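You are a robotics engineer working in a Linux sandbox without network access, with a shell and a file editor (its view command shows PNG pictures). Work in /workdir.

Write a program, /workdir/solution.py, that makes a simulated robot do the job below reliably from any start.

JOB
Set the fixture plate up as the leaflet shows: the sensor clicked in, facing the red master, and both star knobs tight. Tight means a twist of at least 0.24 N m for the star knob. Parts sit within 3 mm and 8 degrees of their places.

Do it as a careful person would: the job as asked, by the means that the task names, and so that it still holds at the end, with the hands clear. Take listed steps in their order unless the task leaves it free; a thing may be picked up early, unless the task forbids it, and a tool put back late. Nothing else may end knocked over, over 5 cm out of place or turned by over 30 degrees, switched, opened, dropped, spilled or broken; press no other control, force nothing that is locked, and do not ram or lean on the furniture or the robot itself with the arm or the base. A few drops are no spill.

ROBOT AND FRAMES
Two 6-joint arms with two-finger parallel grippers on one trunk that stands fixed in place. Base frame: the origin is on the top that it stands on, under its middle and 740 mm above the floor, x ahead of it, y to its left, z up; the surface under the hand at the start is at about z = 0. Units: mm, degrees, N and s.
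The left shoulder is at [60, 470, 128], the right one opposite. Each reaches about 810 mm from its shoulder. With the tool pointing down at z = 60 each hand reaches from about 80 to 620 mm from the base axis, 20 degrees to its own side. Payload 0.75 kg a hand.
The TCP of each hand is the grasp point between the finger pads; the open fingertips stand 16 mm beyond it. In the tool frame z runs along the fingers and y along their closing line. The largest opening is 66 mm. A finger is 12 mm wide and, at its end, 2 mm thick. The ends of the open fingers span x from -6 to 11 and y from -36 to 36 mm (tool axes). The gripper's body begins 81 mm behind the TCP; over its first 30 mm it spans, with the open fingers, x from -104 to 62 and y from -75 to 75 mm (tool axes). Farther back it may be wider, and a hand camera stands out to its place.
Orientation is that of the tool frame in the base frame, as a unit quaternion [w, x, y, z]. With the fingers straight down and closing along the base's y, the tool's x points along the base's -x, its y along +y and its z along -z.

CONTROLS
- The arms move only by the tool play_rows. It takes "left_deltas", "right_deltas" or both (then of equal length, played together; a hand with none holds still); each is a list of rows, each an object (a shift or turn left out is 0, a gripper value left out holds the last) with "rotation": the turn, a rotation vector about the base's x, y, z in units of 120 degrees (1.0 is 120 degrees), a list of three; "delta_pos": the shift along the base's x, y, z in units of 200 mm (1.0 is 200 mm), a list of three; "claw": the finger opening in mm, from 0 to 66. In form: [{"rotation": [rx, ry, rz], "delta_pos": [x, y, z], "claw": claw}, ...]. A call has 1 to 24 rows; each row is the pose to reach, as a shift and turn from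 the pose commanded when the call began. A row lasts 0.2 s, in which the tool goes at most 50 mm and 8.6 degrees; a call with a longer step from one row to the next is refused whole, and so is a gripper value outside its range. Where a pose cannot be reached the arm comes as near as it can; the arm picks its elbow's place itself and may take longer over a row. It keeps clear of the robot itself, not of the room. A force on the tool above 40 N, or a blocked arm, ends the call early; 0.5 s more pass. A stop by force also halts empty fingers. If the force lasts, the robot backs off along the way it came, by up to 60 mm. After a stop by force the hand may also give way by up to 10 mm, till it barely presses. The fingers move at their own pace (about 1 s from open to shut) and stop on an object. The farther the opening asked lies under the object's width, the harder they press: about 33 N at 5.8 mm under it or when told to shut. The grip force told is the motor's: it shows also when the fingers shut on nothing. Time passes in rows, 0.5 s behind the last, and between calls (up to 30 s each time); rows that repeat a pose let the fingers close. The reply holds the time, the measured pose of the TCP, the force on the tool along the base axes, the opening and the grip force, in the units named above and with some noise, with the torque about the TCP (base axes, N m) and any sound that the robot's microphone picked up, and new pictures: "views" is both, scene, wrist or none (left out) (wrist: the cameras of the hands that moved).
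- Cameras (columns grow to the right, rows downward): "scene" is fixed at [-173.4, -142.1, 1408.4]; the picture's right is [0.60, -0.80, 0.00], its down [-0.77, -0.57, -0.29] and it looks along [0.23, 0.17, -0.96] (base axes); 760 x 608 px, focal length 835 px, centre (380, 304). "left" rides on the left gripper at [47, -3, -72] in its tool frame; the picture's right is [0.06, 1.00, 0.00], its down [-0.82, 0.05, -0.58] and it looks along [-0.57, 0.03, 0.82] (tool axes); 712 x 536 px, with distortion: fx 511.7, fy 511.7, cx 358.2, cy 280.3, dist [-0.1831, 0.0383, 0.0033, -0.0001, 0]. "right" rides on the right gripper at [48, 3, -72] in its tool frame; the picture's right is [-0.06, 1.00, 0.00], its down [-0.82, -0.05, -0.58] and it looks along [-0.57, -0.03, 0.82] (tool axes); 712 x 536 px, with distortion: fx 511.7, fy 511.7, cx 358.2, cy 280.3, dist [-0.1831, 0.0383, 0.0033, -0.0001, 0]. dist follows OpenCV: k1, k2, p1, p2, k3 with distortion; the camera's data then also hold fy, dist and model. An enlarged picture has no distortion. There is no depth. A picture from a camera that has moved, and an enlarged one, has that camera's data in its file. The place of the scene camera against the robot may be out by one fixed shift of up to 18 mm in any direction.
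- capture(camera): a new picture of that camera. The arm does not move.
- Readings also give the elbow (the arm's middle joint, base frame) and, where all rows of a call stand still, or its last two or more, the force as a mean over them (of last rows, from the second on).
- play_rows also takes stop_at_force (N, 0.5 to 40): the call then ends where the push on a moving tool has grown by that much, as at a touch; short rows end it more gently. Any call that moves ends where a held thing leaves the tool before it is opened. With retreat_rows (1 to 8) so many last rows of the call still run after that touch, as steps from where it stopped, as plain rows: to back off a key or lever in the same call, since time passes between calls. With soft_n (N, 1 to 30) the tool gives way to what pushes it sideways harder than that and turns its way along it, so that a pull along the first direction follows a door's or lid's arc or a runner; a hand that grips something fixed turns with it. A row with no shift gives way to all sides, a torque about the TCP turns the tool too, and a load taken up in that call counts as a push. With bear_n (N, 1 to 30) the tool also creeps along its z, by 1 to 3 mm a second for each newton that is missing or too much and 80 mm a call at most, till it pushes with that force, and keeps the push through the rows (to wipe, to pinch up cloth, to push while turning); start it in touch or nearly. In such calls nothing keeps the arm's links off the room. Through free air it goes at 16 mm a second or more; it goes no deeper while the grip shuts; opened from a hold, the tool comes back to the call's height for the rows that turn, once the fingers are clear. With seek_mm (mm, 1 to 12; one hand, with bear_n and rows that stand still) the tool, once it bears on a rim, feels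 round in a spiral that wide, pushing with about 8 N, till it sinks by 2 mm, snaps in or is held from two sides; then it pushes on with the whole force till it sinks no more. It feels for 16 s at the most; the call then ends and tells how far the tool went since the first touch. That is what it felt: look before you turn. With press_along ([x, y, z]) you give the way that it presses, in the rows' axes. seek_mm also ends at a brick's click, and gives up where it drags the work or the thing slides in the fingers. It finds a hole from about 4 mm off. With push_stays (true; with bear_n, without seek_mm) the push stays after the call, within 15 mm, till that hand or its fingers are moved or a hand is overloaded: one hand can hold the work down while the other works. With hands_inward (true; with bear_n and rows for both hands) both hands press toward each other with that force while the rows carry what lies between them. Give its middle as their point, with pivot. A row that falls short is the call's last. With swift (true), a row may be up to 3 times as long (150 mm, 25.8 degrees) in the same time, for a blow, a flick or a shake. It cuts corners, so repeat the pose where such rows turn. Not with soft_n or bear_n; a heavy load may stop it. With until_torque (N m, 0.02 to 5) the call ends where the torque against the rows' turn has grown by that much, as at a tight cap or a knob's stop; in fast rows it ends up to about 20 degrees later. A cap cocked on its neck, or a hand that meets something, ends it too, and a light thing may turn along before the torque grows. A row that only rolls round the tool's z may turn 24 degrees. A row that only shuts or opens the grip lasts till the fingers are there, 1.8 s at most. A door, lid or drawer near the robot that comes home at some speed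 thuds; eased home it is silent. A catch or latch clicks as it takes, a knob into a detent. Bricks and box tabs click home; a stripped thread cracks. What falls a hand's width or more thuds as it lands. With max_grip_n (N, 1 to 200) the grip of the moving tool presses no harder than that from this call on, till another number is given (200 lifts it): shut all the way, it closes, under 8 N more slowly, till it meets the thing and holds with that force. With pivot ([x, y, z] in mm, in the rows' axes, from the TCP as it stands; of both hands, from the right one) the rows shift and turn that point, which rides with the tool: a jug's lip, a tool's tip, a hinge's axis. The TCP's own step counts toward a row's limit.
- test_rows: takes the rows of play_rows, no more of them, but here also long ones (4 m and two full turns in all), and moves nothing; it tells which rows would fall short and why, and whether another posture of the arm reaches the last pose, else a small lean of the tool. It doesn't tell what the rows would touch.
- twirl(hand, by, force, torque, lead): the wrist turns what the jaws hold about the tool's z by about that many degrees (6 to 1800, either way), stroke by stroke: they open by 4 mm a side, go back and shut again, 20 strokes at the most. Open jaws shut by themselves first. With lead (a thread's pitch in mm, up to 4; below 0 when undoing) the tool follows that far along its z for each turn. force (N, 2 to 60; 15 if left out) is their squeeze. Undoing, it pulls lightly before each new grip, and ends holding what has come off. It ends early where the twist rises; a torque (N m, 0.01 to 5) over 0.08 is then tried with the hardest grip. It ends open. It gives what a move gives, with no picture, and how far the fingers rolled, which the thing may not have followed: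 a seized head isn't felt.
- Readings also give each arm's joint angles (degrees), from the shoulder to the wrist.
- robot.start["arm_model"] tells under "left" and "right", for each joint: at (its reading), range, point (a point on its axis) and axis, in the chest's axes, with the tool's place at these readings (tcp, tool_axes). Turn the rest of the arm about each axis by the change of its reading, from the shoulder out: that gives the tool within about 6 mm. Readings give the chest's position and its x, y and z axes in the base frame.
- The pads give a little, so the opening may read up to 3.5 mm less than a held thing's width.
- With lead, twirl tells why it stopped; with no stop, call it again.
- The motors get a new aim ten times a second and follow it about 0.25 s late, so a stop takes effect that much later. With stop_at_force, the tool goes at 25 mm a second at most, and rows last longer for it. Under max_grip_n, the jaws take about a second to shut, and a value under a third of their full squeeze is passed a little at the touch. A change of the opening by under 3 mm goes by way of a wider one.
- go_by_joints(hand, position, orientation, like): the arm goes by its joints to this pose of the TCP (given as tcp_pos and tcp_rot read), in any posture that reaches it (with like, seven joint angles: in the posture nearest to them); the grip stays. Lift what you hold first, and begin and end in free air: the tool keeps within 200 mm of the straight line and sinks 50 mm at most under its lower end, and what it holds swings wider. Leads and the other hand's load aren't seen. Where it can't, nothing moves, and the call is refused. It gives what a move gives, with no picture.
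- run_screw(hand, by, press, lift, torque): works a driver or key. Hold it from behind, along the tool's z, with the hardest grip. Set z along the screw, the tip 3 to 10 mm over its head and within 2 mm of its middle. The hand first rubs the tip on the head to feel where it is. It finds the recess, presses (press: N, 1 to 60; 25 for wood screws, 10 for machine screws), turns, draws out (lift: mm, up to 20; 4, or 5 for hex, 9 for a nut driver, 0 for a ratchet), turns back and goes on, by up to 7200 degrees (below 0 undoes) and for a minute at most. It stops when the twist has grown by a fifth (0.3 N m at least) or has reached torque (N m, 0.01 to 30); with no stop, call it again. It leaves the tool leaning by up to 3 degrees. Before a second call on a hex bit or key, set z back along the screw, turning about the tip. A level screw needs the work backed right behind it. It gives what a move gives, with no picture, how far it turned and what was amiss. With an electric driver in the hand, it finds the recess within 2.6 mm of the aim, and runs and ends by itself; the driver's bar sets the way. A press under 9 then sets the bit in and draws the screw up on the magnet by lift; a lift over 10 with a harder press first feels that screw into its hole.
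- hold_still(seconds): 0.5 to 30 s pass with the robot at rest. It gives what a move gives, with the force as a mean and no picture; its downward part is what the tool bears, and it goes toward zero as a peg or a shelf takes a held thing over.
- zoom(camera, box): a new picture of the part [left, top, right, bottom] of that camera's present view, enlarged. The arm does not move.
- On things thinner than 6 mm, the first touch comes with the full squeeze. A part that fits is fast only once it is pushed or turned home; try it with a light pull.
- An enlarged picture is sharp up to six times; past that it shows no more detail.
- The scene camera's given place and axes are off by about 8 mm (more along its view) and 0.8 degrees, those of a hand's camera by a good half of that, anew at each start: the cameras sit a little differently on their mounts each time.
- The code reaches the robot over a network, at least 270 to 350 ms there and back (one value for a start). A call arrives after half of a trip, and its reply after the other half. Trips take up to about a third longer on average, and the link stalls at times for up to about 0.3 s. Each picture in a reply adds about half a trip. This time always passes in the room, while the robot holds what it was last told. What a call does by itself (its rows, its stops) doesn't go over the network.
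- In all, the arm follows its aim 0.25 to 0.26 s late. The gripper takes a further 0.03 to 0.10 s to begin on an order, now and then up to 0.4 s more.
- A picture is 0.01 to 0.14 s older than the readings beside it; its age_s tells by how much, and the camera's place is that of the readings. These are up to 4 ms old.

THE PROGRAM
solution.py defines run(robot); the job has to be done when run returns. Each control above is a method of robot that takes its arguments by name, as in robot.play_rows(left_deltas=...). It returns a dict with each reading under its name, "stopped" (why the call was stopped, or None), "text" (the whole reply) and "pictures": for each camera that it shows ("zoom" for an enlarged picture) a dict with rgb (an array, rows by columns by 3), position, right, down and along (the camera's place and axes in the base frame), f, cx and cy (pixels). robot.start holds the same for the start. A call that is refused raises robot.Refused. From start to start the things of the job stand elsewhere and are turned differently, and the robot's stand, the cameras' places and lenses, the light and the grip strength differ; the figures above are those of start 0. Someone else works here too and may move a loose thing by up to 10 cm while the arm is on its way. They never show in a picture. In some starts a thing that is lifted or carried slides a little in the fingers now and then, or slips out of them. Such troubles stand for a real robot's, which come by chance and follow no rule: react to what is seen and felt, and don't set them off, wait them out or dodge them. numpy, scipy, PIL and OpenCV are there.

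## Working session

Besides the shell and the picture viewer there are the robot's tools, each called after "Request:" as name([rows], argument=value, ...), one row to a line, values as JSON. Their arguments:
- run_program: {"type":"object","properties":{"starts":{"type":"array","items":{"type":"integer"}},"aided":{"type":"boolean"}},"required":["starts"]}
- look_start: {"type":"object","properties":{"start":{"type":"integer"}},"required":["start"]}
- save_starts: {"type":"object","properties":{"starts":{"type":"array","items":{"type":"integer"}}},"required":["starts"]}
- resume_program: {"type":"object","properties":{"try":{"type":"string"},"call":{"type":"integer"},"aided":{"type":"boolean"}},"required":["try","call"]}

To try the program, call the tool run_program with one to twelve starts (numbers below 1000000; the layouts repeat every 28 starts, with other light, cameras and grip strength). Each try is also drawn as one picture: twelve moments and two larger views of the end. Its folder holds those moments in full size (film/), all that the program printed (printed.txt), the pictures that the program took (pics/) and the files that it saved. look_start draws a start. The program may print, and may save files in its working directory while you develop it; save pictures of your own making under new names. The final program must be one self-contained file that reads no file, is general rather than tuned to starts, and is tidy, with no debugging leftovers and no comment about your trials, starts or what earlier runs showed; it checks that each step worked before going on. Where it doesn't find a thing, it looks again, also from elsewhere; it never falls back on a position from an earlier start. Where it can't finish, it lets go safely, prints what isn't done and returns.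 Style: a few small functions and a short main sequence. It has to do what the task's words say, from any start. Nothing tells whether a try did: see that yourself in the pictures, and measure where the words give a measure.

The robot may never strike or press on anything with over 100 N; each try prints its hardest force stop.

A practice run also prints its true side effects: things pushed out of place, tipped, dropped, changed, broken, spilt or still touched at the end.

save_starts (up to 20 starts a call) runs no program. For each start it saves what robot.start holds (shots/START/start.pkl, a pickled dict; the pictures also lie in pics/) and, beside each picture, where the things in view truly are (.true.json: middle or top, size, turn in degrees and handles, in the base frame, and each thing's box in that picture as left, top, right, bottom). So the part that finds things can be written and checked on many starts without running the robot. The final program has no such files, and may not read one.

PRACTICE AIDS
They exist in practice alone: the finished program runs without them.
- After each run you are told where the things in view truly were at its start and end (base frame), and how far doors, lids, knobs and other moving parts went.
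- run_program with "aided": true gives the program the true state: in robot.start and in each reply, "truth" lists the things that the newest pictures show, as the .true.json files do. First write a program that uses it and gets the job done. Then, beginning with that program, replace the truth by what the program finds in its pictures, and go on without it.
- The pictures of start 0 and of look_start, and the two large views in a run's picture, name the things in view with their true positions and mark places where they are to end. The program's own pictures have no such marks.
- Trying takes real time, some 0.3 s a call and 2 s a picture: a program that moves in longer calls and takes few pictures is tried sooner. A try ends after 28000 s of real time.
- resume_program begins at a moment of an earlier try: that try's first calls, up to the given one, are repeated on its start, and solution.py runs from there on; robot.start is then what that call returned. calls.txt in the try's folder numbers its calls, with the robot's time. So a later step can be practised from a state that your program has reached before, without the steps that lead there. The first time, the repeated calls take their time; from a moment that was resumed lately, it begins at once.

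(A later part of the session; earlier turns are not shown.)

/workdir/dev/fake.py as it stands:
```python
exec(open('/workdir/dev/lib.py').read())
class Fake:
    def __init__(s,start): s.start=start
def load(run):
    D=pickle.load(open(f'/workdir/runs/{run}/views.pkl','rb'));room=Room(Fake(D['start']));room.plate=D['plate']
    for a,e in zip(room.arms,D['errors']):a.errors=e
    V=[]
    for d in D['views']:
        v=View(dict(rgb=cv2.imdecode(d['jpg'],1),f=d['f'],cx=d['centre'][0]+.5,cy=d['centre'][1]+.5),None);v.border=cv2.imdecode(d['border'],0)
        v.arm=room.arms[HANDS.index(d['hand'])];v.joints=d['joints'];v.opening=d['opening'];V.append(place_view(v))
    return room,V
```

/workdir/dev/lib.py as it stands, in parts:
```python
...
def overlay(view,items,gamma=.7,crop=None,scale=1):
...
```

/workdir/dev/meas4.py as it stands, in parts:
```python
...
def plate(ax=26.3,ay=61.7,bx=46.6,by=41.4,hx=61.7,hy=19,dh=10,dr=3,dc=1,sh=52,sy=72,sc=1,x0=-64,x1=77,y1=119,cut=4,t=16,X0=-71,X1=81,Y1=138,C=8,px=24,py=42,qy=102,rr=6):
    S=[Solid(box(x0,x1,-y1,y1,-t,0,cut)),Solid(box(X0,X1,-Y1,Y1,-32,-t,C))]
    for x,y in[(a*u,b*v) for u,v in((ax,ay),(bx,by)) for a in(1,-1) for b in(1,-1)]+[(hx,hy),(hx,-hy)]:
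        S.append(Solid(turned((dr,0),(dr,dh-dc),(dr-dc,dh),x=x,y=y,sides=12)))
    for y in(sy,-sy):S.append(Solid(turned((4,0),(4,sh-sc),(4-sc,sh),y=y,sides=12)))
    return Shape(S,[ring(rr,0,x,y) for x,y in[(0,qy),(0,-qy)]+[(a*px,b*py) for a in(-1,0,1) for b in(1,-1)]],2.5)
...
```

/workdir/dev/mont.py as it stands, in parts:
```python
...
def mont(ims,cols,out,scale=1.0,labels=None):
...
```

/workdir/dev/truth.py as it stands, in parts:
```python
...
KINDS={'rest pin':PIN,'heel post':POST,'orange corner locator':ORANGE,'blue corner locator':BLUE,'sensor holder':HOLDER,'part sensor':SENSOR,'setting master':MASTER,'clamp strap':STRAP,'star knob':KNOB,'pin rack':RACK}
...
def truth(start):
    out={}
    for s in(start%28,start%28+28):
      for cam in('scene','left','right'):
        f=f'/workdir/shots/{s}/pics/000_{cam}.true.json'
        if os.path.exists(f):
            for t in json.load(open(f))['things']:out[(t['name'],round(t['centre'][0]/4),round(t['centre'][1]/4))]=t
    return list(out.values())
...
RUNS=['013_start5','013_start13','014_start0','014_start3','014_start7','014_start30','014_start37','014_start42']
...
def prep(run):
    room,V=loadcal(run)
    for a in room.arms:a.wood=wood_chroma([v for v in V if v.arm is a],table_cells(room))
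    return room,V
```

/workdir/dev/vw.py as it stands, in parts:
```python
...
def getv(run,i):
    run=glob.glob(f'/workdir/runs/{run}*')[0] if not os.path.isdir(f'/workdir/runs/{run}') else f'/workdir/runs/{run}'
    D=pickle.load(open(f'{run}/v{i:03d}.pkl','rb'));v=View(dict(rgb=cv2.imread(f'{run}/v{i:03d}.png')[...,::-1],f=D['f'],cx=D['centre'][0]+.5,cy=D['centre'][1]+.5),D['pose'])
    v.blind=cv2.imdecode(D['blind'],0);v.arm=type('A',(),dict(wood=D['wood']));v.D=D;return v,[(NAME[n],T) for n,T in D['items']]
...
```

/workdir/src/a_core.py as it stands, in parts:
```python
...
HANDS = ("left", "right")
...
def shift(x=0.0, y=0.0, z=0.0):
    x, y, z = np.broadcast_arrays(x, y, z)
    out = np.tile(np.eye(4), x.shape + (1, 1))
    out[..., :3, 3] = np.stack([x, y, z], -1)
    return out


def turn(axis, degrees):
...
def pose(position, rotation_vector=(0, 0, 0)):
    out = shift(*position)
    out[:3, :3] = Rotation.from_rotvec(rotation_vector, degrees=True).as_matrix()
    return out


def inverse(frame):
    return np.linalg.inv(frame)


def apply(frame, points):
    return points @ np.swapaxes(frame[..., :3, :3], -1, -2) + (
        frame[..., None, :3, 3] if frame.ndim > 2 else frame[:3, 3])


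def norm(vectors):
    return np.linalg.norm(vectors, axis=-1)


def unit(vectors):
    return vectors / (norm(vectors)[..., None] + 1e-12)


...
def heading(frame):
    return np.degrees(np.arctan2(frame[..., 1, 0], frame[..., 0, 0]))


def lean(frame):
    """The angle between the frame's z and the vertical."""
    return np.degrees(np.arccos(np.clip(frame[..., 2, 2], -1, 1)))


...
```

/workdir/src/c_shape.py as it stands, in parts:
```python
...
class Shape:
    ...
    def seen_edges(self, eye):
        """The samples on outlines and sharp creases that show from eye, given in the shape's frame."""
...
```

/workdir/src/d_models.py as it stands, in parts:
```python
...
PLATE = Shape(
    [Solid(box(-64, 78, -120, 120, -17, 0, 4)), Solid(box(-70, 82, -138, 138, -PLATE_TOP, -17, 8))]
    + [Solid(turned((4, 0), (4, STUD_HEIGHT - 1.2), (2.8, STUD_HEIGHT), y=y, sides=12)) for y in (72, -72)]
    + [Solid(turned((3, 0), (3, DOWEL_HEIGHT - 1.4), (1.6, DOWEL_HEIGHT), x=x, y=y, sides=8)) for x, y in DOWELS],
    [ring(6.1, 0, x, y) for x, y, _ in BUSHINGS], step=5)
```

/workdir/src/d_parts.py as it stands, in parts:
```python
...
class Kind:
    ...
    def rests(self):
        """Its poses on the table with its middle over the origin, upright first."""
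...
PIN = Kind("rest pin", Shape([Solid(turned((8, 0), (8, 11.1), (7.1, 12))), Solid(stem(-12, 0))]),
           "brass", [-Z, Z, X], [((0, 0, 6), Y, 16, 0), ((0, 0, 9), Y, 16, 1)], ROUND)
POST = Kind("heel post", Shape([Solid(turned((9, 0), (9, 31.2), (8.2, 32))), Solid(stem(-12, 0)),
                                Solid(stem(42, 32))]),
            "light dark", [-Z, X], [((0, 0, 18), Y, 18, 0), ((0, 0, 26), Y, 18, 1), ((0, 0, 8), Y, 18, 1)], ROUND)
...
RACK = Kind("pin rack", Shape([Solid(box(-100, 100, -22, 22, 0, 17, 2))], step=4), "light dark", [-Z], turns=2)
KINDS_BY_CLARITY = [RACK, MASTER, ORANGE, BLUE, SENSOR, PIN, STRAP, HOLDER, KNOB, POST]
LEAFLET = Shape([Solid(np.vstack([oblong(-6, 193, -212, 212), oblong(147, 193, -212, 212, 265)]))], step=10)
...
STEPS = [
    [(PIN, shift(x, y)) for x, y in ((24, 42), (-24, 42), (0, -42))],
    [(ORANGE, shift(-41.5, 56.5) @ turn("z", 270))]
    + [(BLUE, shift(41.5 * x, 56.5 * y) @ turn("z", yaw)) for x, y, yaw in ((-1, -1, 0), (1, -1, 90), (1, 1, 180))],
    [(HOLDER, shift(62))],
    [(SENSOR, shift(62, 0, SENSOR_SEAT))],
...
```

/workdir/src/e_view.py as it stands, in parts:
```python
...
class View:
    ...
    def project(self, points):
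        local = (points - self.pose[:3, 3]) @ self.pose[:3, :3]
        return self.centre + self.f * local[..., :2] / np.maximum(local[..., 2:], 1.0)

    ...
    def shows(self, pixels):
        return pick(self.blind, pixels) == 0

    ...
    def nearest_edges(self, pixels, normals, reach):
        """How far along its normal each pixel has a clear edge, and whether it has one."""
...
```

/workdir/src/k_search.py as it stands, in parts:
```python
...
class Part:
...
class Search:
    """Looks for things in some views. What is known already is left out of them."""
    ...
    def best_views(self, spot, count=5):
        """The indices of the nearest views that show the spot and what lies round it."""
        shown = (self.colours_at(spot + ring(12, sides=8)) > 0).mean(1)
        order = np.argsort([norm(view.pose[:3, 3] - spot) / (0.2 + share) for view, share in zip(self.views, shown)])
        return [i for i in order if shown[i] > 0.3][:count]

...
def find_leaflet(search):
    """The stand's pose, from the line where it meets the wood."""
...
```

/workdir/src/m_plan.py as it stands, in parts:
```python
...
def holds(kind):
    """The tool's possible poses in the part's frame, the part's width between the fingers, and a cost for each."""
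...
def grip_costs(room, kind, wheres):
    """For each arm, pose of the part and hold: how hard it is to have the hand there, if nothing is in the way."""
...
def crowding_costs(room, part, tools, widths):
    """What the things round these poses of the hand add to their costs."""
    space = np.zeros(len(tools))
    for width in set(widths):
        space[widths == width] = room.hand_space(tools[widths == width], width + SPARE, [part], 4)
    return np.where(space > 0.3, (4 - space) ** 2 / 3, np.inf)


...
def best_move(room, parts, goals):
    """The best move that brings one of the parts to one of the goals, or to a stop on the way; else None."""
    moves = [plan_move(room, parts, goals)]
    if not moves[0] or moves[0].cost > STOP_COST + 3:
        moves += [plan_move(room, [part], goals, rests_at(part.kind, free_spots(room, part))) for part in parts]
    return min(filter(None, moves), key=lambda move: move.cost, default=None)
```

```bash
cd /workdir; cat dev/build.sh dev/logger.py dev/vw.py dev/truth.py dev/t_find.py dev/t_plan.py dev/mkstate.py dev/r_survey.py dev/lib.py; head -c 1500 dev/state.py; echo; tail -25 dev/state.py | cut -c1-220
```

```text
#!/bin/bash
cd /workdir; cat src/*.py "$@" > solution.py; python3 -c "import solution"

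import pickle,time,re
np.set_printoptions(precision=1,suppress=True,linewidth=200)
LOG=open('log.txt','w');NPIC=[0]
def _f(a):
    if isinstance(a,np.ndarray):return '['+' '.join(f'{x:.1f}' for x in a.ravel())+']'
    if isinstance(a,float):return f'{a:.2f}'
    if isinstance(a,str) and '\n' in a:return ' | '.join(l for l in a.split('\n') if not re.match(r'(left_|right_|chest|clock)',l))
    return str(a)
def log(*a,view=None,items=()):
    s=' '.join(map(_f,a))
    if view is not None:
        NPIC[0]+=1;s+=f' #{NPIC[0]}';im=np.ascontiguousarray(view.rgb[...,::-1]);cv2.imwrite(f'v{NPIC[0]:03d}.png',im)
        pickle.dump(dict(pose=view.pose,f=view.f,centre=view.centre,blind=cv2.imencode('.png',view.blind)[1],wood=view.arm.wood,tool=view.arm.tool,opening=view.opening,
            items=[(next((k.name for k in KINDS_BY_CLARITY if k.shape is sh),'plate'),T) for sh,T in items]),open(f'v{NPIC[0]:03d}.pkl','wb'))
    print(s,file=LOG,flush=True)
exec(open('/workdir/dev/lib.py').read())
NAME={k.name:k.shape for k in KINDS_BY_CLARITY};NAME['plate']=PLATE
def getv(run,i):
    run=glob.glob(f'/workdir/runs/{run}*')[0] if not os.path.isdir(f'/workdir/runs/{run}') else f'/workdir/runs/{run}'
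    D=pickle.load(open(f'{run}/v{i:03d}.pkl','rb'));v=View(dict(rgb=cv2.imread(f'{run}/v{i:03d}.png')[...,::-1],f=D['f'],cx=D['centre'][0]+.5,cy=D['centre'][1]+.5),D['pose'])
    v.blind=cv2.imdecode(D['blind'],0);v.arm=type('A',(),dict(wood=D['wood']));v.D=D;return v,[(NAME[n],T) for n,T in D['items']]
if __name__=='__main__':
    run,crop,cols,scale=sys.argv[1],int(sys.argv[2]),int(sys.argv[3]),float(sys.argv[4]);ims=[]
    for i in sys.argv[5:]:
        v,it=getv(run,int(i));ims.append(overlay(v,it,.8,crop if it and crop else None))
    mont(ims,cols,'/workdir/tmp/m.png',scale,sys.argv[5:])
exec(open('/workdir/dev/fake.py').read())
KINDS={'rest pin':PIN,'heel post':POST,'orange corner locator':ORANGE,'blue corner locator':BLUE,'sensor holder':HOLDER,'part sensor':SENSOR,'setting master':MASTER,'clamp strap':STRAP,'star knob':KNOB,'pin rack':RACK}
YAW0={HOLDER:90,SENSOR:90,MASTER:90}
def truth(start):
    out={}
    for s in(start%28,start%28+28):
      for cam in('scene','left','right'):
        f=f'/workdir/shots/{s}/pics/000_{cam}.true.json'
        if os.path.exists(f):
            for t in json.load(open(f))['things']:out[(t['name'],round(t['centre'][0]/4),round(t['centre'][1]/4))]=t
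    return list(out.values())
def loadcal(run):
    D=pickle.load(open(f'/workdir/runs/{run}/views.pkl','rb'))
    if len(D['errors'][0])<len(NO_ERRORS):
        D['errors']=[np.r_[e,0,0] for e in D['errors']];pickle.dump(D,open(f'/workdir/runs/{run}/views.pkl','wb'))
        room,V=load(run);c=Calibration(room);c.guess=np.r_[room.plate[:2,3],heading(room.plate),D['errors'][0],D['errors'][1]];so=c.solve;c.solve=lambda:0
        for v in V[:24]:c.add(v)
        so();D['errors']=[a.errors for a in room.arms];D['plate']=room.plate;pickle.dump(D,open(f'/workdir/runs/{run}/views.pkl','wb'))
    return load(run)
RUNS=['013_start5','013_start13','014_start0','014_start3','014_start7','014_start30','014_start37','014_start42']
PAL=np.array([(60,0,60),(110,150,190),(0,230,255),(0,120,255),(0,0,220),(0,200,0),(255,80,0),(20,20,20),(255,255,255)],'u1')
def prep(run):
    room,V=loadcal(run)
    for a in room.arms:a.wood=wood_chroma([v for v in V if v.arm is a],table_cells(room))
    return room,V
exec(open('dev/truth.py').read())
ALL=[PIN]*3+[POST]*2+[ORANGE]+[BLUE]*3+[HOLDER,SENSOR,MASTER]+[STRAP]*2+[KNOB]*2+[RACK]
def show(p,T):
    ts=[t for t in T if KINDS.get(t['name']) is p.kind]
    s=''
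    if ts:
        t=min(ts,key=lambda t:norm(p.middle-t['centre']));s=f"d{(p.middle-t['centre']).round()} yaw{wrap(heading(p.pose)-YAW0.get(p.kind,0)-t['yaw'],360/p.kind.turns):.0f} tilt {t['tilt']}"
    return f"{p.kind.name[:10]:10s} {p.middle.round()} lean {lean(p.pose):.0f} sc {p.score:.2f} {s} | {p.dbg[0]:.0f} n{p.dbg[1]} v{p.dbg[2]} {np.array(p.dbg[3])} {p.dbg[4]:.2f}"
for run in [RUNS[int(i)] for i in sys.argv[1:]]:
    room,V=prep(run);t=time.time();T=truth(int(run.split('start')[1]))
    S=Search(V,room.robot_parts+[(PLATE,room.plate)])
    S.leave_out(LEAFLET,find_leaflet(S))
    P=find_parts(S,ALL,(-40,-650),(620,650));print(run,len(P),time.time()-t)
    print(' '.join(f'{p.kind.name[-5:]}:{p.score:.2f}' for p in P))
    for p in P:
        if lean(p.pose)>5 or p.score<.5:print('  ',show(p,T))
    for p in S.__dict__.get('rej',[]):
        if all(norm(p.middle-q.middle)>6 or p.kind is not q.kind for q in P) and p.score>.4:print('  REJ',show(p,T))
    pickle.dump([(p.kind.name,p.pose) for p in P],open(f'runs/{run}/parts.pkl','wb'))
exec(open('dev/truth.py').read())
NAME={k.name:k for k in KINDS_BY_CLARITY}
for run in [RUNS[int(i)] for i in sys.argv[1:]]:
    room,V=prep(run);P=[Part(NAME[n],T) for n,T in pickle.load(open(f'runs/{run}/parts.pkl','rb'))]
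    room.fixed=[(PLATE,room.plate),(LEAFLET,find_leaflet(Search(V,[]))),(RACK.shape,P[0].pose)];room.parts=P[1:];loose=P[1:];t=time.time();out=[]
    for step in STEPS:
        todo=[(k,room.plate@s) for k,s in step]
        for n in range(12):
            if not todo:break
            kind=todo[0][0];m=best_move(room,[p for p in loose if p.kind is kind],[g for k,g in todo if k is kind])
            if m is None:out.append(kind.name[:6]+' NONE');todo.pop(0);continue
            out.append(f"{kind.name.split()[-1][:4]}{m.arm.hand[0].upper()}{m.cost:.0f}({180-lean(m.start@m.hold):.0f},{180-lean(m.end@m.hold):.0f})"+('' if m.final else f'>{m.end[0,3]:.0f},{m.end[1,3]:.0f}'))
            m.part.pose=m.end
            if m.final:loose.remove(m.part);todo=[(k,g) for k,g in todo if norm(g[:3,3]-m.end[:3,3])>1]
    print(run,room.plate[:2,3].round(),round(time.time()-t),' '.join(out),flush=True)
exec(open('dev/truth.py').read())
out={}
for run in RUNS:
    room,V=prep(run);P=pickle.load(open(f'runs/{run}/parts.pkl','rb'))
    key=tuple(np.round(room.arms[0].robot.start['left_tcp_pos'],-1).tolist()+np.round(room.arms[0].robot.start['right_tcp_pos'],-1).tolist())
    out[int(run.split('start')[1])]=dict(mounts=[a.mount.tolist() for a in room.arms],shoulders=[a.shoulder.tolist() for a in room.arms],plate=room.plate.tolist(),errors=[a.errors.tolist() for a in room.arms],wood=[a.wood.tolist() for a in room.arms],leaf=find_leaflet(Search(V,[])).tolist(),parts=[(n,T.round(4).tolist()) for n,T in P])
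open('dev/state.py','w').write('STATES='+repr(out)+'''
def restore(robot,n):
    D=STATES[n]
    def init(self,robot,hand):
        k=HANDS.index(hand);self.robot,self.hand,self.load,self.errors=robot,hand,None,NO_ERRORS;self.shoulder=np.array(D['shoulders'][k]);self.mount=np.array(D['mounts'][k]);self.take(robot.start)
    Arm.__init__=init
    room=Room(robot);room.plate=np.array(D['plate']);NAME={k.name:k for k in KINDS_BY_CLARITY}
    for a,e,w in zip(room.arms,D['errors'],D['wood']):a.errors=np.array(e);a.wood=np.array(w)
    P=[Part(NAME[n],moved(np.array(T))) for n,T in D['parts']]
    room.fixed=[(PLATE,room.plate),(LEAFLET,np.array(D['leaf'])),(RACK.shape,P[0].pose)];room.parts=P[1:]
    for a in room.arms: room.park(a)
    return room
''')

import pickle,time
def dump(room,views,name='views.pkl'):
    pickle.dump(dict(plate=room.plate,errors=[a.errors for a in room.arms],start={k:v for k,v in room.arms[0].robot.start.items()},
      views=[dict(jpg=cv2.imencode('.png',v.rgb)[1],hand=v.arm.hand,joints=v.joints,opening=v.opening,f=v.f,centre=v.centre,border=cv2.imencode('.png',v.border)[1]) for v in views]),open(name,'wb'))
def run(robot):
    np.set_printoptions(precision=1,suppress=True,linewidth=200)
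    room=Room(robot);t=time.process_time()
    views=calibrate(room);c=room.calibration
    m=c.misses(c.guess)[42:]
    print('cal',len(views),len(c.sightings),'rms',np.sqrt(np.mean(m**2)).round(2),c.guess[:3],round(time.process_time()-t))
    more=survey(room,views,table_cells(room));print('survey',len(more),round(time.process_time()-t))
    dump(room,views+more)
import glob,os,sys,pickle,json,time
sys.path.insert(0,'/workdir/dev')
for _f in sorted(glob.glob('/workdir/src/*.py')): exec(compile(open(_f).read(),_f,'exec'))
np.set_printoptions(precision=2,suppress=True,linewidth=200)
from mont import mont
def overlay(view,items,gamma=.7,crop=None,scale=1):
    im=np.ascontiguousarray((255*(view.rgb[...,::-1]/255.)**gamma).clip(0,255).astype('u1'))
    if scale!=1: im=cv2.resize(im,None,fx=scale,fy=scale,interpolation=cv2.INTER_CUBIC)
    allp=[]
    for shape,T in items:
        s=shape.seen_edges(apply(inverse(T),view.pose[:3,3]))
        p=(view.project(apply(T,s[:,:3]))+.5)*scale-.5;allp.append(p)
        for u in p:
            if np.abs(u).max()<9000: cv2.circle(im,tuple((u*16).round().astype(int)),16,(0,255,0) ,-1,cv2.LINE_AA,4)
    if crop:
        p=np.vstack(allp);c=((p.min(0)+p.max(0))/2).astype(int);im=cv2.getRectSubPix(im,(crop,crop),(float(c[0]),float(c[1])))
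    return im
STATES={5: {'mounts': [[[0.059668939184160996, -0.817969203614216, -0.5721590684725375, 47.359195489075205], [0.9982178807773214, 0.04842088958819288, 0.0348780725946947, -2.815713641467866], [-0.0008247381824892339, -0.5732205503906965, 0.8194007080889774, -72.06065749989253], [0.0, 0.0, 0.0, 1.0]], [[-0.06017814933061605, -0.8173081787577784, -0.5730496761004102, 47.6552227314134], [0.9981873706248747, -0.04884165979597757, -0.03516340986555319, 3.6162584082371154], [0.0007506451498372295, -0.5741270183539678, 0.8187659026411896, -72.1678766595237], [0.0, 0.0, 0.0, 1.0]]], 'shoulders': [[60.1, 470.1, 128.0], [60.1, -469.9, 128.0]], 'plate': [[0.9999836233947248, -0.005723018640294102, 0.0, 299.8121595022501], [0.005723018640294102, 0.9999836233947248, 0.0, -95.69139552858451], [0.0, 0.0, 1.0, 32.0], [0.0, 0.0, 0.0, 1.0]], 'errors': [[-0.5626203239751028, -0.5420425228574929, 0.015874802121295266, 2.8611521146244296, 0.9545154203243211, -0.30748642527002884, -0.19532186918541192, -1.6779091442358611, 0.20985613638664266, -0.2605940248256948, 0.09643725067466656, 0.010477427083823815, -0.12178458001445645, 0.06921459996142519, -1.4406158411016199, -0.022602182656666192, 0.15632992839219548, -0.010412350839649713, -0.041624531291989744, -0.058760875139933395, 0.02240111977928232, 0.23806048548078182, 0.4396966324943981], [-0.5677610522811615, -0.4067682395706137, -0.30514669382106163, 2.8693448474902334, -0.43455860972831634, -1.702733382256548, 4.406223292984293, -1.623104473
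STATES={5: {'mounts': [[[0.059668939184160996, -0.817969203614216, -0.5721590684725375, 47.359195489075205], [0.9982178807773214, 0.04842088958819288, 0.0348780725946947, -2.815713641467866], [-0.0008247381824892339, -0.
def restore(robot,n):
    D=STATES[n]
    def init(self,robot,hand):
        k=HANDS.index(hand);self.robot,self.hand,self.load,self.errors=robot,hand,None,NO_ERRORS;self.shoulder=np.array(D['shoulders'][k]);self.mount=np.array(D['mounts'][k]);self.take(robot.start)
    Arm.__init__=init
    room=Room(robot);room.plate=np.array(D['plate']);NAME={k.name:k for k in KINDS_BY_CLARITY}
    for a,e,w in zip(room.arms,D['errors'],D['wood']):a.errors=np.array(e);a.wood=np.array(w)
    P=[Part(NAME[n],moved(np.array(T))) for n,T in D['parts']]
    room.fixed=[(PLATE,room.plate),(LEAFLET,np.array(D['leaf'])),(RACK.shape,P[0].pose)];room.parts=P[1:]
    for a in room.arms: room.park(a)
    return room
```

```bash
cd /workdir; export OMP_NUM_THREADS=1 OPENBLAS_NUM_THREADS=1; (timeout 550 python3 dev/t_plan.py 0 1 2 3 > tmp/p1.txt 2>&1 & timeout 550 python3 dev/t_plan.py 4 5 6 7 > tmp/p2.txt 2>&1; wait); cat tmp/p1.txt tmp/p2.txt; grep -v creep runs/017_start0/log.txt | cut -c1-170 | head -70; ls shots | head -40 | tr '\n' ' '
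```

```text
013_start5 [300. -96.] 16 pinR3(0,0) pinL3(7,8) pinL4(7,8) locaL2(0,0) locaR1(0,0) locaL3(15,15) locaR7(14,15) holdL10(15,15)>120,0 holdR1(0,0) sensR7(30,30) postL0(0,0) heel p NONE mastR0(0,0) straR3(0,0) straR4(0,0) knobR0(0,0) knobR0(0,0)
013_start13 [ 298. -102.] 15 pinR3(1,0) pinL3(7,8) pinL5(8,8) locaL2(7,8) locaL4(15,15) locaL7(30,30) locaL13(15,15)>127,3 locaR1(0,0) holdL7(30,30) sensor NONE postL0(7,8) heel p NONE mastR0(0,0) clamp  NONE clamp  NONE knobR0(0,0) knobR2(2,0)
014_start0 [307.  -4.] 9 pinR3(1,0) pinL3(0,0) pinL3(0,0) locaL2(1,0) locaL1(1,0) locaL2(8,8) locaR2(7,8) holdL3(8,8) sensL2(8,8) postR0(0,0) postL1(8,8) mastR0(0,0) straR4(0,0) straL9(1,0) knobR0(0,0) knobR6(0,0)>110,-0 knobL0(0,0)
014_start3 [304.  58.] 19 pinL3(0,0) pinL3(1,0) pinL4(15,15) locaL2(1,0) locaL1(1,0) locaL1(1,0) locaL50(16,15)>187,-0 locaR41(38,53)>100,47 locaL18(52,38) holdL10(15,15)>120,0 holdL1(0,0) sensL3(1,0) postL0(0,0) heel p NONE mastR1(15,15) straR4(1,0) clamp  NONE knobR0(0,0) knobR6(0,0)>110,-0 knobL0(0,0)
014_start7 [301.   6.] 16 pinL3(0,0) pinL3(0,0) rest p NONE locaL2(1,0) locaL1(1,0) locaL1(1,0) locaR2(0,0) holdL2(0,0) sensL4(0,0) postL0(0,0) postR0(0,0) mastR0(0,0) clamp  NONE clamp  NONE knobR0(0,0) knobR6(0,0)>110,-0 knobL0(0,0)
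014_start30 [297.   3.] 10 pinR3(0,0) pinL3(0,0) pinL3(1,0) orange NONE locaL1(1,0) locaL2(1,0) locaR5(1,0) holdL2(0,0) sensR3(8,8) postL0(0,0) postL2(22,22) mastR0(8,8) straR3(0,0) straR17(1,0)>131,1 straL3(0,0) knobL0(0,0) knobR0(1,0)
014_start37 [296.   0.] 9 pinL3(0,0) pinL3(7,8) pinL4(15,15) locaL2(0,0) locaL2(1,0) locaL2(8,8) locaL6(16,15) holdR3(0,0) sensL2(7,8) postL0(0,0) postR0(0,0) mastR0(0,0) clamp  NONE clamp  NONE knobR0(0,0) knobR6(0,0)>170,-30 knobL0(0,0)
014_start42 [300.  -1.] 8 pinL3(1,0) pinL3(7,8) rest p NONE locaL1(0,0) locaL2(1,0) locaL2(1,0) locaL4(14,15) holdL2(0,0) sensL2(8,8) postL0(0,0) postL2(22,22) mastR0(0,0) straR4(0,0) clamp  NONE knobR0(0,0) knobR6(0,0)>110,-0 knobL0(0,0)
== rest pin right 2.57 [179.0 32.1 11.8] [306.9 -45.5 32.0] 0.00 [2.5 0.0 20.0]
sight 0.52 73 [0.1 -0.1 -0.0] [0.2 0.2 0.3] #1
sight 0.50 72 [0.5 0.1 -0.1] [0.2 0.1 0.2] #2
grip 14.40 32.60 [1.1 -0.4 -0.4] [-0.5 -0.1 0.2] [-1.8 -7.0 0.9]
load 0.47 38 [-0.3 -0.3 0.2] [0.0 1.4 -0.0] #3
load 0.51 39 [0.6 0.1 0.0] [0.1 0.8 -0.0] #4
plate 0.66 238 [0.1 -0.3 0.2] [0.0 0.1 -0.0] #5
bear [0.7 1.8 -2.8] [2.2 -1.1 -0.4] [-1.0 -3.7 12.4] None right joints allow a turn about the tool's z of: [180.0, -160.0]
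placed 0.69 73 [0.2 0.2 0.1] [0.5 -0.0 -0.2] #6
== rest pin left 2.85 [314.0 324.7 10.6] [331.9 38.2 32.0] 0.00 [2.5 0.0 20.0]
sight 0.58 62 [-0.3 -0.8 0.8] [0.2 0.1 -0.0] #7
sight 0.67 73 [-0.0 -0.3 0.7] [0.3 0.1 0.4] #8
grip 14.50 32.70 [-0.9 1.5 -0.1] [0.5 0.5 -0.1] [-2.1 1.4 0.4]
load 0.58 40 [0.0 0.1 -0.4] [0.2 0.1 -0.0] #9
load 0.51 39 [1.0 -0.3 -0.6] [0.0 -0.3 -0.0] #10
plate 0.62 274 [-0.6 -0.2 0.1] [-0.0 0.1 -0.1] #11
bear [1.4 -5.2 11.7] [-1.2 -1.1 -0.4] [0.5 -0.9 12.8] None left joints allow a turn about the tool's z of: [140.0, -210.0]
seek [-0.9 -0.4 -1.6] [-1.0 -1.1 0.0] [3.0 -3.7 3.6] stopped in row 4 (left hand): it sank and bears again, or is held from two sides; the commanded pose is now the measu
placed 0.63 73 [-1.0 -1.0 0.5] [-0.1 0.2 -0.2] #12
== rest pin left 2.86 [429.9 116.8 11.9] [283.9 38.8 32.0] 0.00 [2.5 0.0 20.0]
sight 0.55 73 [-0.3 -1.2 -0.2] [-0.1 0.0 0.0] #13
sight 0.56 73 [0.1 -0.3 0.3] [-0.1 -0.1 -0.0] #14
grip 14.40 32.70 [0.2 0.6 0.1] [0.5 0.4 0.1] [-4.1 3.2 -0.2]
load 0.47 39 [0.1 -0.2 -0.1] [0.2 -0.6 0.0] #15
load 0.54 39 [0.2 0.2 -0.0] [0.2 0.2 0.0] #16
plate 0.64 142 [-0.1 -0.1 0.5] [0.1 0.0 -0.1] #17
bear [0.0 -0.9 -0.8] [-0.3 -0.3 0.3] [-2.4 4.6 11.6] None left joints allow a turn about the tool's z of: [110.0, -230.0]
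placed 0.59 62 [-0.3 -0.4 0.0] [0.1 0.0 0.0] #18
== orange corner locator left 1.69 [374.9 234.1 -0.4] [266.6 53.5 32.0] 0.00 [-3.5 5.0 22.0]
sight 0.60 246 [1.2 -0.8 0.1] [-0.2 -0.3 -0.6] #19
sight 0.64 257 [0.2 0.1 0.4] [-0.1 -0.4 0.1] #20
grip 32.80 32.90 [0.1 0.5 -0.5] [-0.0 -0.0 -0.4] [0.5 -0.6 5.9]
load 0.55 186 [-0.5 -0.1 0.3] [-0.3 0.2 0.0] #21
load 0.53 186 [0.3 0.1 0.3] [0.1 0.1 0.2] #22
plate 0.61 292 [-0.0 -0.4 0.6] [-0.1 -0.0 -0.1] #23
bear [0.8 -0.8 9.3] [0.0 0.1 0.4] [-2.6 6.4 14.5] None left joints allow a turn about the tool's z of: [230.0, -110.0]
seek [0.2 -0.2 -0.6] [-0.3 -0.0 0.4] [-0.9 2.1 0.3] stopped in row 4 (left hand): it sank and bears again, or is held from two sides; the commanded pose is now the measur
placed 0.60 244 [0.2 -0.7 -0.0] [-0.1 -0.2 0.6] #24
== blue corner locator left 1.34 [421.5 307.1 0.1] [349.6 52.5 32.0] 0.00 [8.5 5.0 19.0]
sight 0.61 211 [-0.2 -2.8 -0.1] [-0.5 -0.3 0.2] #25
sight 0.57 227 [-0.1 0.1 0.4] [-0.3 0.4 -0.1] #26
grip 33.20 33.00 [0.0 -0.1 -0.5] [-0.1 0.1 0.2] [-1.0 0.0 5.6]
load 0.47 186 [-0.6 -0.2 0.2] [-0.1 -0.2 -0.1] #27
load 0.40 186 [0.3 -0.1 0.0] [-0.1 0.0 0.5] #28
plate 0.55 49 [-0.8 -0.9 -0.4] [-0.1 -0.0 -0.1] #29
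bear [0.1 -0.7 0.7] [-1.1 -0.6 -0.4] [-1.4 3.4 11.9] None left joints allow a turn about the tool's z of: [220.0, -120.0]
placed 0.57 200 [-0.3 -1.5 -0.1] [-0.8 -0.2 -0.1] #30
== blue corner locator left 1.79 [473.3 74.6 -0.4] [265.2 -59.5 32.0] 7.50 [7.0 5.0 22.7]
sight 0.68 212 [-0.9 -2.0 0.5] [-0.2 0.2 0.0] #31
sight 0.66 212 [-0.2 -0.3 0.0] [-0.8 0.5 0.0] #32
grip 33.20 32.80 [-0.6 0.6 0.7] [-0.0 0.4 0.3] [-3.3 2.8 0.3]
load 0.49 185 [0.4 0.4 -0.8] [0.2 1.8 0.0] #33
load 0.46 185 [-0.1 -0.4 -0.0] [-0.1 -0.2 0.0] #34
plate 0.77 71 [-1.3 0.3 0.5] [-0.0 0.1 -0.1] #35
bear [0.3 -0.1 0.4] [-1.5 -0.3 0.1] [-0.1 -0.1 11.8] None left joints allow a turn about the tool's z of: [60.0, -280.0]
placed 0.59 219 [-0.6 -0.2 0.9] [-2.4 -2.2 0.5] #36
== blue corner locator right 2.13 [445.7 -40.7 -0.4] [348.2 -60.5 32.0] 7.50 [-4.9 5.0 21.1]
sight 0.62 222 [-0.6 -0.3 0.1] [-0.0 1.1 0.2] #37
sight 0.61 222 [-0.3 -0.1 0.2] [-0.4 0.7 -0.2] #38
grip 32.70 33.30 [-0.8 -1.8 -1.5] [-0.8 0.9 0.4] [-4.0 -4.0 -0.3]
load 0.46 182 [-0.2 -0.5 -0.6] [-0.7 -0.4 -0.4] #39
load 0.44 184 [0.5 0.4 -0.5] [0.2 0.3 0.0] #40
plate 0.59 182 [0.1 -0.3 -0.1] [-0.0 0.0 0.0] #41
bear [0.2 1.0 -0.2] [1.1 -0.5 -0.1] [-1.3 -2.4 11.4] None right joints allow a turn about the tool's z of: [290.0, -50.0]
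placed 0.61 174 [-0.4 -0.5 -0.1] [-0.3 0.2 -0.1] #42
0 1 10 11 12 13 14 15 16 17 18 19 2 28 29 3 30 31 32 33 34 35 36 37 38 39 4 40 41 42 43 44 45 46 47 5 6 7 8 9 
```

```bash
cd /workdir; export OMP_NUM_THREADS=1 OPENBLAS_NUM_THREADS=1; cat > dev/t_list.py <<'E'
exec(open('dev/truth.py').read())
for s in range(20):
    T=truth(s);out=[]
    for t in T:
        if t['name'] in KINDS and (t['tilt']>3 or t['name']=='clamp strap'):out.append(f"{t['name'].split()[-1]}{tuple(int(x) for x in t['centre'])} t{t['tilt']:.0f} y{t['yaw']:.0f}")
    pl=[t['centre'] for t in T if 'plate' in t['name']]
    print(s,len(T),pl[:1],'; '.join(out))
E
python3 dev/t_list.py; cat shots/3/pics/000_scene.true.json | head -c 1200
```

```text
0 17 [] strap(197, -159, 6) t0 y-86; strap(92, -111, 6) t0 y-46
1 16 [] strap(249, -324, 6) t0 y-92; strap(152, -265, 6) t0 y-50
2 17 [] strap(164, -207, 6) t0 y-142; strap(445, -348, 6) t0 y-90; strap(446, -348, 6) t0 y-90
3 17 [] post(242, 211, 12) t78 y7; strap(268, -131, 6) t0 y6; strap(223, -319, 6) t0 y-96
4 17 [] strap(103, -160, 6) t0 y-105; strap(377, -193, 6) t0 y-115
5 17 [] post(222, 71, 13) t71 y50; strap(245, -474, 6) t0 y-29; strap(275, -300, 6) t0 y152
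6 16 [] strap(418, -145, 6) t0 y-132; strap(279, -327, 6) t0 y68
7 16 [] pin(268, 187, 12) t180 y15; strap(114, -263, 6) t0 y-173; strap(432, 95, 6) t0 y51
8 18 [] strap(144, -221, 6) t0 y-83; strap(103, -65, 6) t0 y-10
9 16 [] strap(129, 18, 6) t0 y-129; strap(404, -249, 6) t0 y58
10 17 [] strap(268, -190, 6) t0 y116; strap(298, -359, 6) t0 y-88
11 16 [] strap(129, -21, 6) t0 y134; strap(248, -108, 6) t0 y87
12 16 [] strap(175, -363, 6) t0 y-147; strap(146, -20, 6) t0 y-48
13 16 [] post(197, -52, 9) t90 y-124; strap(182, -289, 6) t0 y-57; strap(203, -143, 6) t0 y85; sensor(149, -67, 7) t90 y108
14 19 [] pin(392, 299, 12) t180 y-129; strap(267, -177, 6) t0 y147; strap(274, -279, 6) t0 y45
15 17 [] strap(138, -4, 6) t0 y70; strap(293, -154, 6) t0 y-91
16 17 [] strap(408, -434, 6) t0 y40; strap(192, -286, 6) t0 y-7
17 16 [] strap(174, -25, 6) t0 y129; strap(52, -125, 6) t0 y-41
18 16 [] pin(316, 236, 12) t180 y-44; strap(352, -11, 6) t0 y-97; strap(368, 98, 6) t0 y-50
19 17 [] strap(139, -134, 6) t0 y37; strap(316, -495, 6) t0 y-154
{"time_s": 0.0, "things": [{"name": "rest pin", "centre": [409.0, 198.0, 12.0], "size": [16.0, 16.0, 24.0], "yaw": -130.0, "tilt": 0, "foot_top_z": [0.0, 24.0], "box": [421, 178, 430, 189]}, {"name": "rest pin", "centre": [192.0, 488.0, 12.0], "size": [16.0, 16.0, 24.0], "yaw": -101.0, "tilt": 0, "foot_top_z": [0.0, 24.0], "box": [235, 136, 244, 148]}, {"name": "rest pin", "centre": [153.0, 55.0, 12.0], "size": [16.0, 16.0, 24.0], "yaw": -104.0, "tilt": 0, "foot_top_z": [0.0, 24.0], "box": [363, 318, 372, 329]}, {"name": "heel post", "centre": [242.0, 211.0, 12.0], "size": [18.0, 18.0, 54.0], "yaw": 7.0, "tilt": 78, "foot_top_z": [-5.0, 28.0], "box": [341, 222, 363, 242]}, {"name": "heel post", "centre": [205.0, 112.0, 27.0], "size": [18.0, 18.0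, 54.0], "yaw": 118.0, "tilt": 0, "foot_top_z": [0.0, 54.0], "box": [364, 273, 375, 288]}, {"name": "orange corner locator", "centre": [105.0, 78.0, 12.0], "size": [34.0, 34.0, 24.0], "yaw": -142.0, "tilt": 0, "foot_top_z": [0.0, 24.0], "box": [326, 319, 350, 342]}, {"name": "blue corner locator", "centre": [459.0, 5.0, 12.0], "size": [34.0, 34.0, 24.0], "yaw": 124.0, "tilt": 0, "foot_top_z": [0.0, 24.0]}, {"name": "blue corner locator", "ce
```

```bash
cd /workdir; export OMP_NUM_THREADS=1 OPENBLAS_NUM_THREADS=1; cat > dev/t_why.py <<'E'
exec(open('dev/truth.py').read())
NAME={k.name:k for k in KINDS_BY_CLARITY}
def why(room,part,goals):
    kind=part.kind;poses,widths,_=holds(kind)
    for name,w in [('start',part.pose)]+[('goal',g) for g in goals]:
        ws=w@kind.symmetries;c=grip_costs(room,kind,ws);s=''
        for a in range(2):
            sy,h=np.nonzero(np.isfinite(c[a]))
            if len(h)>400:i=np.random.default_rng(0).choice(len(h),400,replace=False);sy,h=sy[i],h[i]
            cr=crowding_costs(room,part,ws[sy]@poses[h],widths[h]) if len(h) else np.zeros(0)
            ok=np.isfinite(cr);ang=np.degrees(np.arctan2(poses[h[ok],2,0],-poses[h[ok],2,2]))
            s+=f' | {HANDS[a]} {len(h)}->{ok.sum()} '+(f'{ang.min():.0f}..{ang.max():.0f}' if ok.any() else '')
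        print('   ',name,w[:3,3].round(),'lean',round(lean(w)),'yaw',round(heading(w)),s)
for run in [RUNS[int(i)] for i in sys.argv[1:]]:
    room,V=prep(run);P=[Part(NAME[n],T) for n,T in pickle.load(open(f'runs/{run}/parts.pkl','rb'))]
    room.fixed=[(PLATE,room.plate),(LEAFLET,find_leaflet(Search(V,[]))),(RACK.shape,P[0].pose)];room.parts=P[1:];loose=P[1:];t=time.time();out=[]
    for step in STEPS:
        todo=[(k,room.plate@s) for k,s in step]
        for n in range(12):
            if not todo:break
            kind=todo[0][0];ps=[p for p in loose if p.kind is kind];m=best_move(room,ps,[g for k,g in todo if k is kind])
            if m is None or m.cost>30:
                print(run,kind.name,m and m.cost);why(room,ps[0],[g for k,g in todo if k is kind][:1])
                ps[0].pose=todo.pop(0)[1];loose.remove(ps[0]);continue
            m.part.pose=m.end
            if m.final:loose.remove(m.part);todo=[(k,g) for k,g in todo if norm(g[:3,3]-m.end[:3,3])>1]
E
(timeout 550 python3 dev/t_why.py 0 1 3 > tmp/p1.txt 2>&1 & timeout 550 python3 dev/t_why.py 4 5 6 7 > tmp/p2.txt 2>&1; wait); cat tmp/p1.txt tmp/p2.txt
cat > dev/t_look.py <<'E'
exec(open('dev/truth.py').read())
NAME={k.name:k for k in KINDS_BY_CLARITY};ims=[]
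for run in RUNS:
    room,V=prep(run);P=[Part(NAME[n],T) for n,T in pickle.load(open(f'runs/{run}/parts.pkl','rb'))]
    for p in P:
        if lean(p.pose)>20:
            S=Search(V,[]);print(run,p.kind.name,p.middle,lean(p.pose))
            for i in S.best_views(p.middle,2):ims.append(overlay(V[i],[(p.kind.shape,p.pose)],.8,300,2))
mont(ims,6,'tmp/m.png',.8)
E
python3 dev/t_look.py
```

```text
013_start5 heel post None
    start [214.  88.  12.] lean 104 yaw 75  | left 26->0  | right 30->0 
    goal [ 300. -198.   32.] lean 0 yaw 0  | left 178->20 -53..-45 | right 400->145 -53..53
013_start13 sensor None
    start [166. -64.   8.] lean 93 yaw -156  | left 11->11 -98..105 | right 11->11 -98..105
    goal [ 360. -102.   36.] lean 0 yaw 0  | left 32->0  | right 280->74 -53..53
013_start13 heel post None
    start [182. -46.   9.] lean 90 yaw 53  | left 31->25 -98..105 | right 39->29 -98..105
    goal [ 298. -204.   32.] lean 0 yaw 0  | left 154->16 -53..-45 | right 400->143 -53..53
013_start13 clamp strap None
    start [ 201. -144.   -1.] lean 1 yaw 85  | left 0->0  | right 0->0 
    goal [298. -30.  64.] lean 0 yaw -90  | left 188->161 -53..53 | right 225->144 -45..38
013_start13 clamp strap None
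    start [ 181. -294.   -1.] lean 0 yaw -57  | left 0->0  | right 0->0 
    goal [ 298. -174.   64.] lean 0 yaw 90  | left 60->4 -45..-38 | right 332->257 -53..53
014_start3 blue corner locator 49.61350885750673
    start [470.  15.  21.] lean 179 yaw -145  | left 15->12 142..172 | right 28->10 -165..165
    goal [347.   2.  32.] lean 0 yaw 91  | left 236->57 -38..38 | right 182->28 -30..23
014_start3 heel post None
    start [244. 202.  13.] lean 100 yaw -116  | left 114->64 -112..120 | right 15->0 
    goal [306. -44.  32.] lean 0 yaw 1  | left 400->69 -53..53 | right 400->131 -53..53
014_start3 clamp strap None
    start [ 235. -317.   -0.] lean 2 yaw -95  | left 0->0  | right 0->0 
    goal [302. 130.  64.] lean 0 yaw -89  | left 304->254 -53..53 | right 92->21 -45..30
014_start7 rest pin None
    start [266. 192.  12.] lean 179 yaw 178  | left 22->5 180..180 | right 0->0 
    goal [302. -36.  32.] lean 0 yaw 1  | left 400->25 -45..45 | right 400->18 -38..45
014_start7 clamp strap None
    start [433. 104.  -0.] lean 1 yaw 52  | left 0->0  | right 0->0 
    goal [300.  78.  64.] lean 0 yaw -89  | left 275->243 -53..53 | right 140->67 -45..38
014_start7 clamp strap None
    start [ 117. -262.   -1.] lean 2 yaw -172  | left 0->0  | right 0->0 
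    goal [302. -66.  64.] lean 0 yaw 91  | left 152->77 -45..30 | right 259->229 -53..53
014_start30 orange corner locator None
    start [108. 366.   0.] lean 0 yaw -179  | left 48->0  | right 0->0 
    goal [255.  59.  32.] lean 0 yaw -89  | left 216->47 -53..45 | right 119->37 -45..45
014_start37 clamp strap None
    start [124.  18.  -1.] lean 1 yaw -129  | left 0->0  | right 0->0 
    goal [297.  72.  64.] lean 0 yaw -90  | left 271->240 -53..53 | right 148->74 -45..38
014_start37 clamp strap None
    start [ 400. -249.   -0.] lean 1 yaw 58  | left 0->0  | right 0->0 
    goal [296. -72.  64.] lean 0 yaw 90  | left 147->72 -45..30 | right 272->241 -53..53
014_start42 rest pin None
    start [394. 298.  12.] lean 180 yaw 180  | left 22->14 180..180 | right 0->0 
    goal [300. -43.  32.] lean 0 yaw 0  | left 400->22 -45..38 | right 400->13 -53..38
014_start42 clamp strap None
    start [ 275. -278.    0.] lean 2 yaw 45  | left 0->0  | right 0->0 
    goal [301.  71.  64.] lean 0 yaw -90  | left 271->240 -53..53 | right 151->76 -45..30
013_start5 heel post [222.03  75.48   7.79] 104.45387479148724
013_start13 sensor [146.74 -70.37   6.51] 92.89986607860715
013_start13 heel post [194.52 -54.54   8.89] 89.52659441583869
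014_start3 blue corner locator [463.52  16.47   9.33] 179.24385941141628
014_start3 heel post [242.43 216.89  10.63] 100.18661330759696
014_start7 rest pin [266.07 191.81  11.84] 179.27030287457546
014_start42 rest pin [393.66 298.    11.87] 179.7860014448978
```

View /workdir/tmp/m.png

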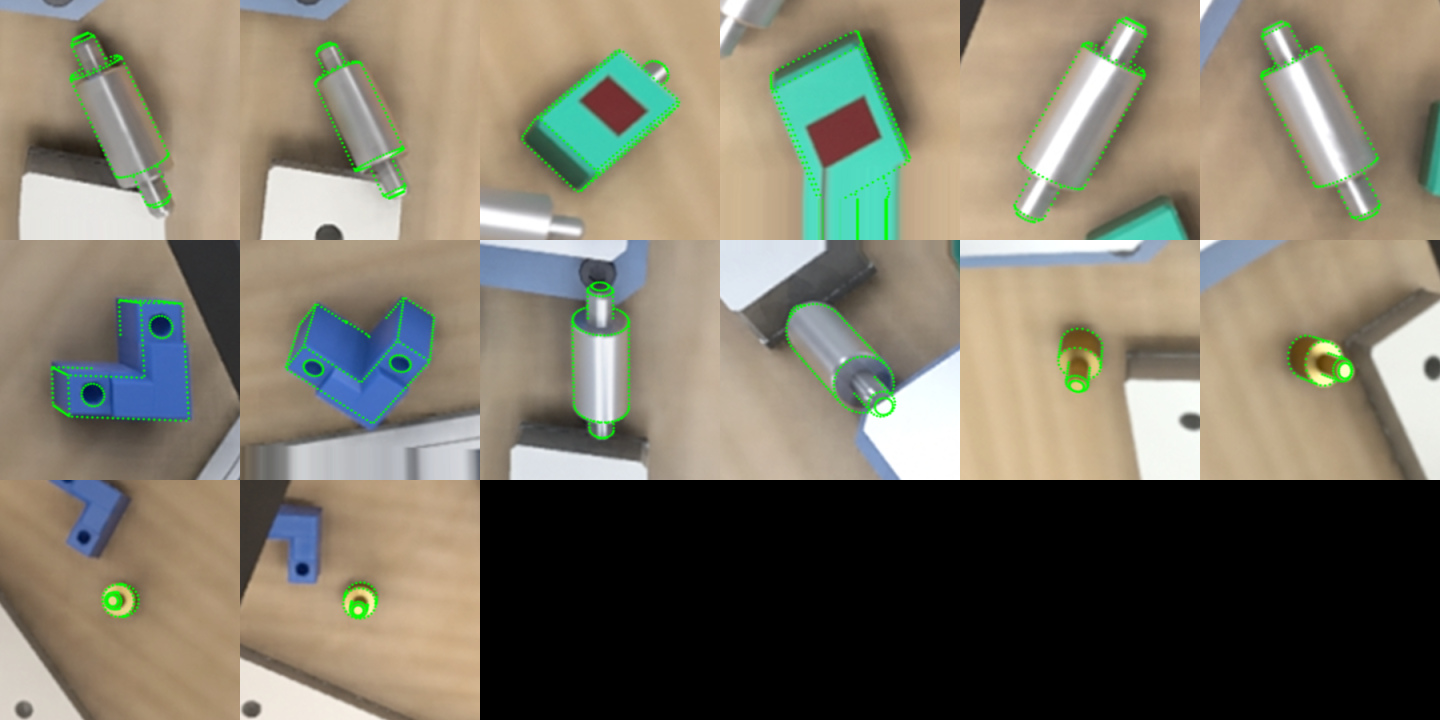

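```bash
cd /workdir; export OMP_NUM_THREADS=1 OPENBLAS_NUM_THREADS=1; cat > tmp/a.py <<'E'
exec(open('dev/truth.py').read())
room,V=prep(RUNS[1]);room.fixed=[(PLATE,room.plate)];room.parts=[]
kind=POST;poses,widths,_=holds(kind)
ang=np.round(np.degrees(np.arctan2(poses[:,2,0],-poses[:,2,2])))
print(len(poses),sorted(set(ang)))
for yaw in (0,90,180,270):
    w=shift(130,0)@turn('z',yaw)@kind.rests[1];ws=w@kind.symmetries;c=grip_costs(room,kind,ws)
    for a in range(2):
        sy,h=np.nonzero(np.isfinite(c[a]));cr=crowding_costs(room,None,ws[sy]@poses[h],widths[h])
        print(yaw,a,sorted(set(ang[h].astype(int).tolist())),sorted(set(ang[h[np.isfinite(cr)]].astype(int).tolist())))
print(kind.rests[1],PIN.rests[2])
E
python3 tmp/a.py
```

```text
576 [np.float64(-173.0), np.float64(-165.0), np.float64(-158.0), np.float64(-150.0), np.float64(-142.0), np.float64(-135.0), np.float64(-128.0), np.float64(-120.0), np.float64(-112.0), np.float64(-105.0), np.float64(-98.0), np.float64(-90.0), np.float64(-83.0), np.float64(-75.0), np.float64(-67.0), np.float64(-60.0), np.float64(-53.0), np.float64(-45.0), np.float64(-38.0), np.float64(-30.0), np.float64(-22.0), np.float64(-15.0), np.float64(-8.0), np.float64(0.0), np.float64(7.0), np.float64(15.0), np.float64(23.0), np.float64(30.0), np.float64(38.0), np.float64(45.0), np.float64(53.0), np.float64(60.0), np.float64(68.0), np.float64(75.0), np.float64(82.0), np.float64(90.0), np.float64(98.0), np.float64(105.0), np.float64(112.0), np.float64(120.0), np.float64(128.0), np.float64(135.0), np.float64(142.0), np.float64(150.0), np.float64(158.0), np.float64(165.0), np.float64(172.0), np.float64(180.0)]
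0 0 [-98, -90, -83, 82, 90, 98] [-98, -90, -83, 82]
0 1 [-98, -90, -83, 82, 90, 98] [-98, -90, -83, 82]
90 0 [-98, -90, -83, 82, 90, 98] [-98, -90, -83, 82, 90, 98]
90 1 [-98, -90, -83] [-98, -90, -83]
180 0 [-98, -90, -83, 82, 90, 98] [-98, 82, 90, 98]
180 1 [-98, -90, -83, 82, 90, 98] [-98, 82, 90, 98]
270 0 [-98, -90, -83, 82, 90, 98] [-98, -90, -83, 82, 90, 98]
270 1 [82, 90, 98] [82, 90, 98]
[[  0.02   0.13   0.99 -14.87]
 [  0.13   0.98  -0.13   1.96]
 [ -0.99   0.13   0.     8.92]
 [  0.     0.     0.     1.  ]] [[ 0.02  0.13  0.99  0.  ]
 [ 0.13  0.98 -0.13  0.  ]
 [-0.99  0.13 -0.    7.93]
 [ 0.    0.    0.    1.  ]]
```

```bash
cd /workdir; export OMP_NUM_THREADS=1 OPENBLAS_NUM_THREADS=1; cat > dev/vz.py <<'E'
# zoomed overlays, samples coloured by match: run cols size ids
exec(open('/workdir/dev/vw.py').read().split("if __name__")[0])
def zoomed(v,shape,T,size=450,fit=True):
    s=shape.seen_edges(apply(inverse(T),v.pose[:3,3]));p=v.project(apply(T,s[:,:3]));al=v.project(apply(T,s[:,:3]+.1*s[:,3:6]))-p
    ok=v.shows(p);off,found=v.nearest_edges(p,unit(al[:,::-1]*[1,-1]),2)
    q=p[ok] if ok.any() else p;lo,hi=q.min(0),q.max(0);w=max(hi-lo)+30;c=(lo+hi)/2;k=size/w
    M=np.array([[k,0,size/2-k*c[0]],[0,k,size/2-k*c[1]]]);im=cv2.warpAffine(np.ascontiguousarray((255*(v.rgb[...,::-1]/255.)**.7).astype('u1')),M,(size,size),flags=cv2.INTER_CUBIC)
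    for u,o,f in zip(p[ok]@M[:,:2].T+M[:,2],off[ok],found[ok]):cv2.circle(im,tuple(u.round().astype(int)),1,(0,255,0) if f and abs(o)<.9 else (0,255,255) if f else (255,0,255),-1)
    return im
if __name__=='__main__':
    run,cols,size=sys.argv[1],int(sys.argv[2]),int(sys.argv[3]);ims=[]
    for i in sys.argv[4:]:
        v,it=getv(run,int(i));ims.append(zoomed(v,*it[0],size))
    mont(ims,cols,'/workdir/tmp/m.png',1,sys.argv[4:])
E
python3 dev/vz.py 017 4 380 2 4 8 6 20 24 26 28 32 36 38 40
```

```text
(no output)
```

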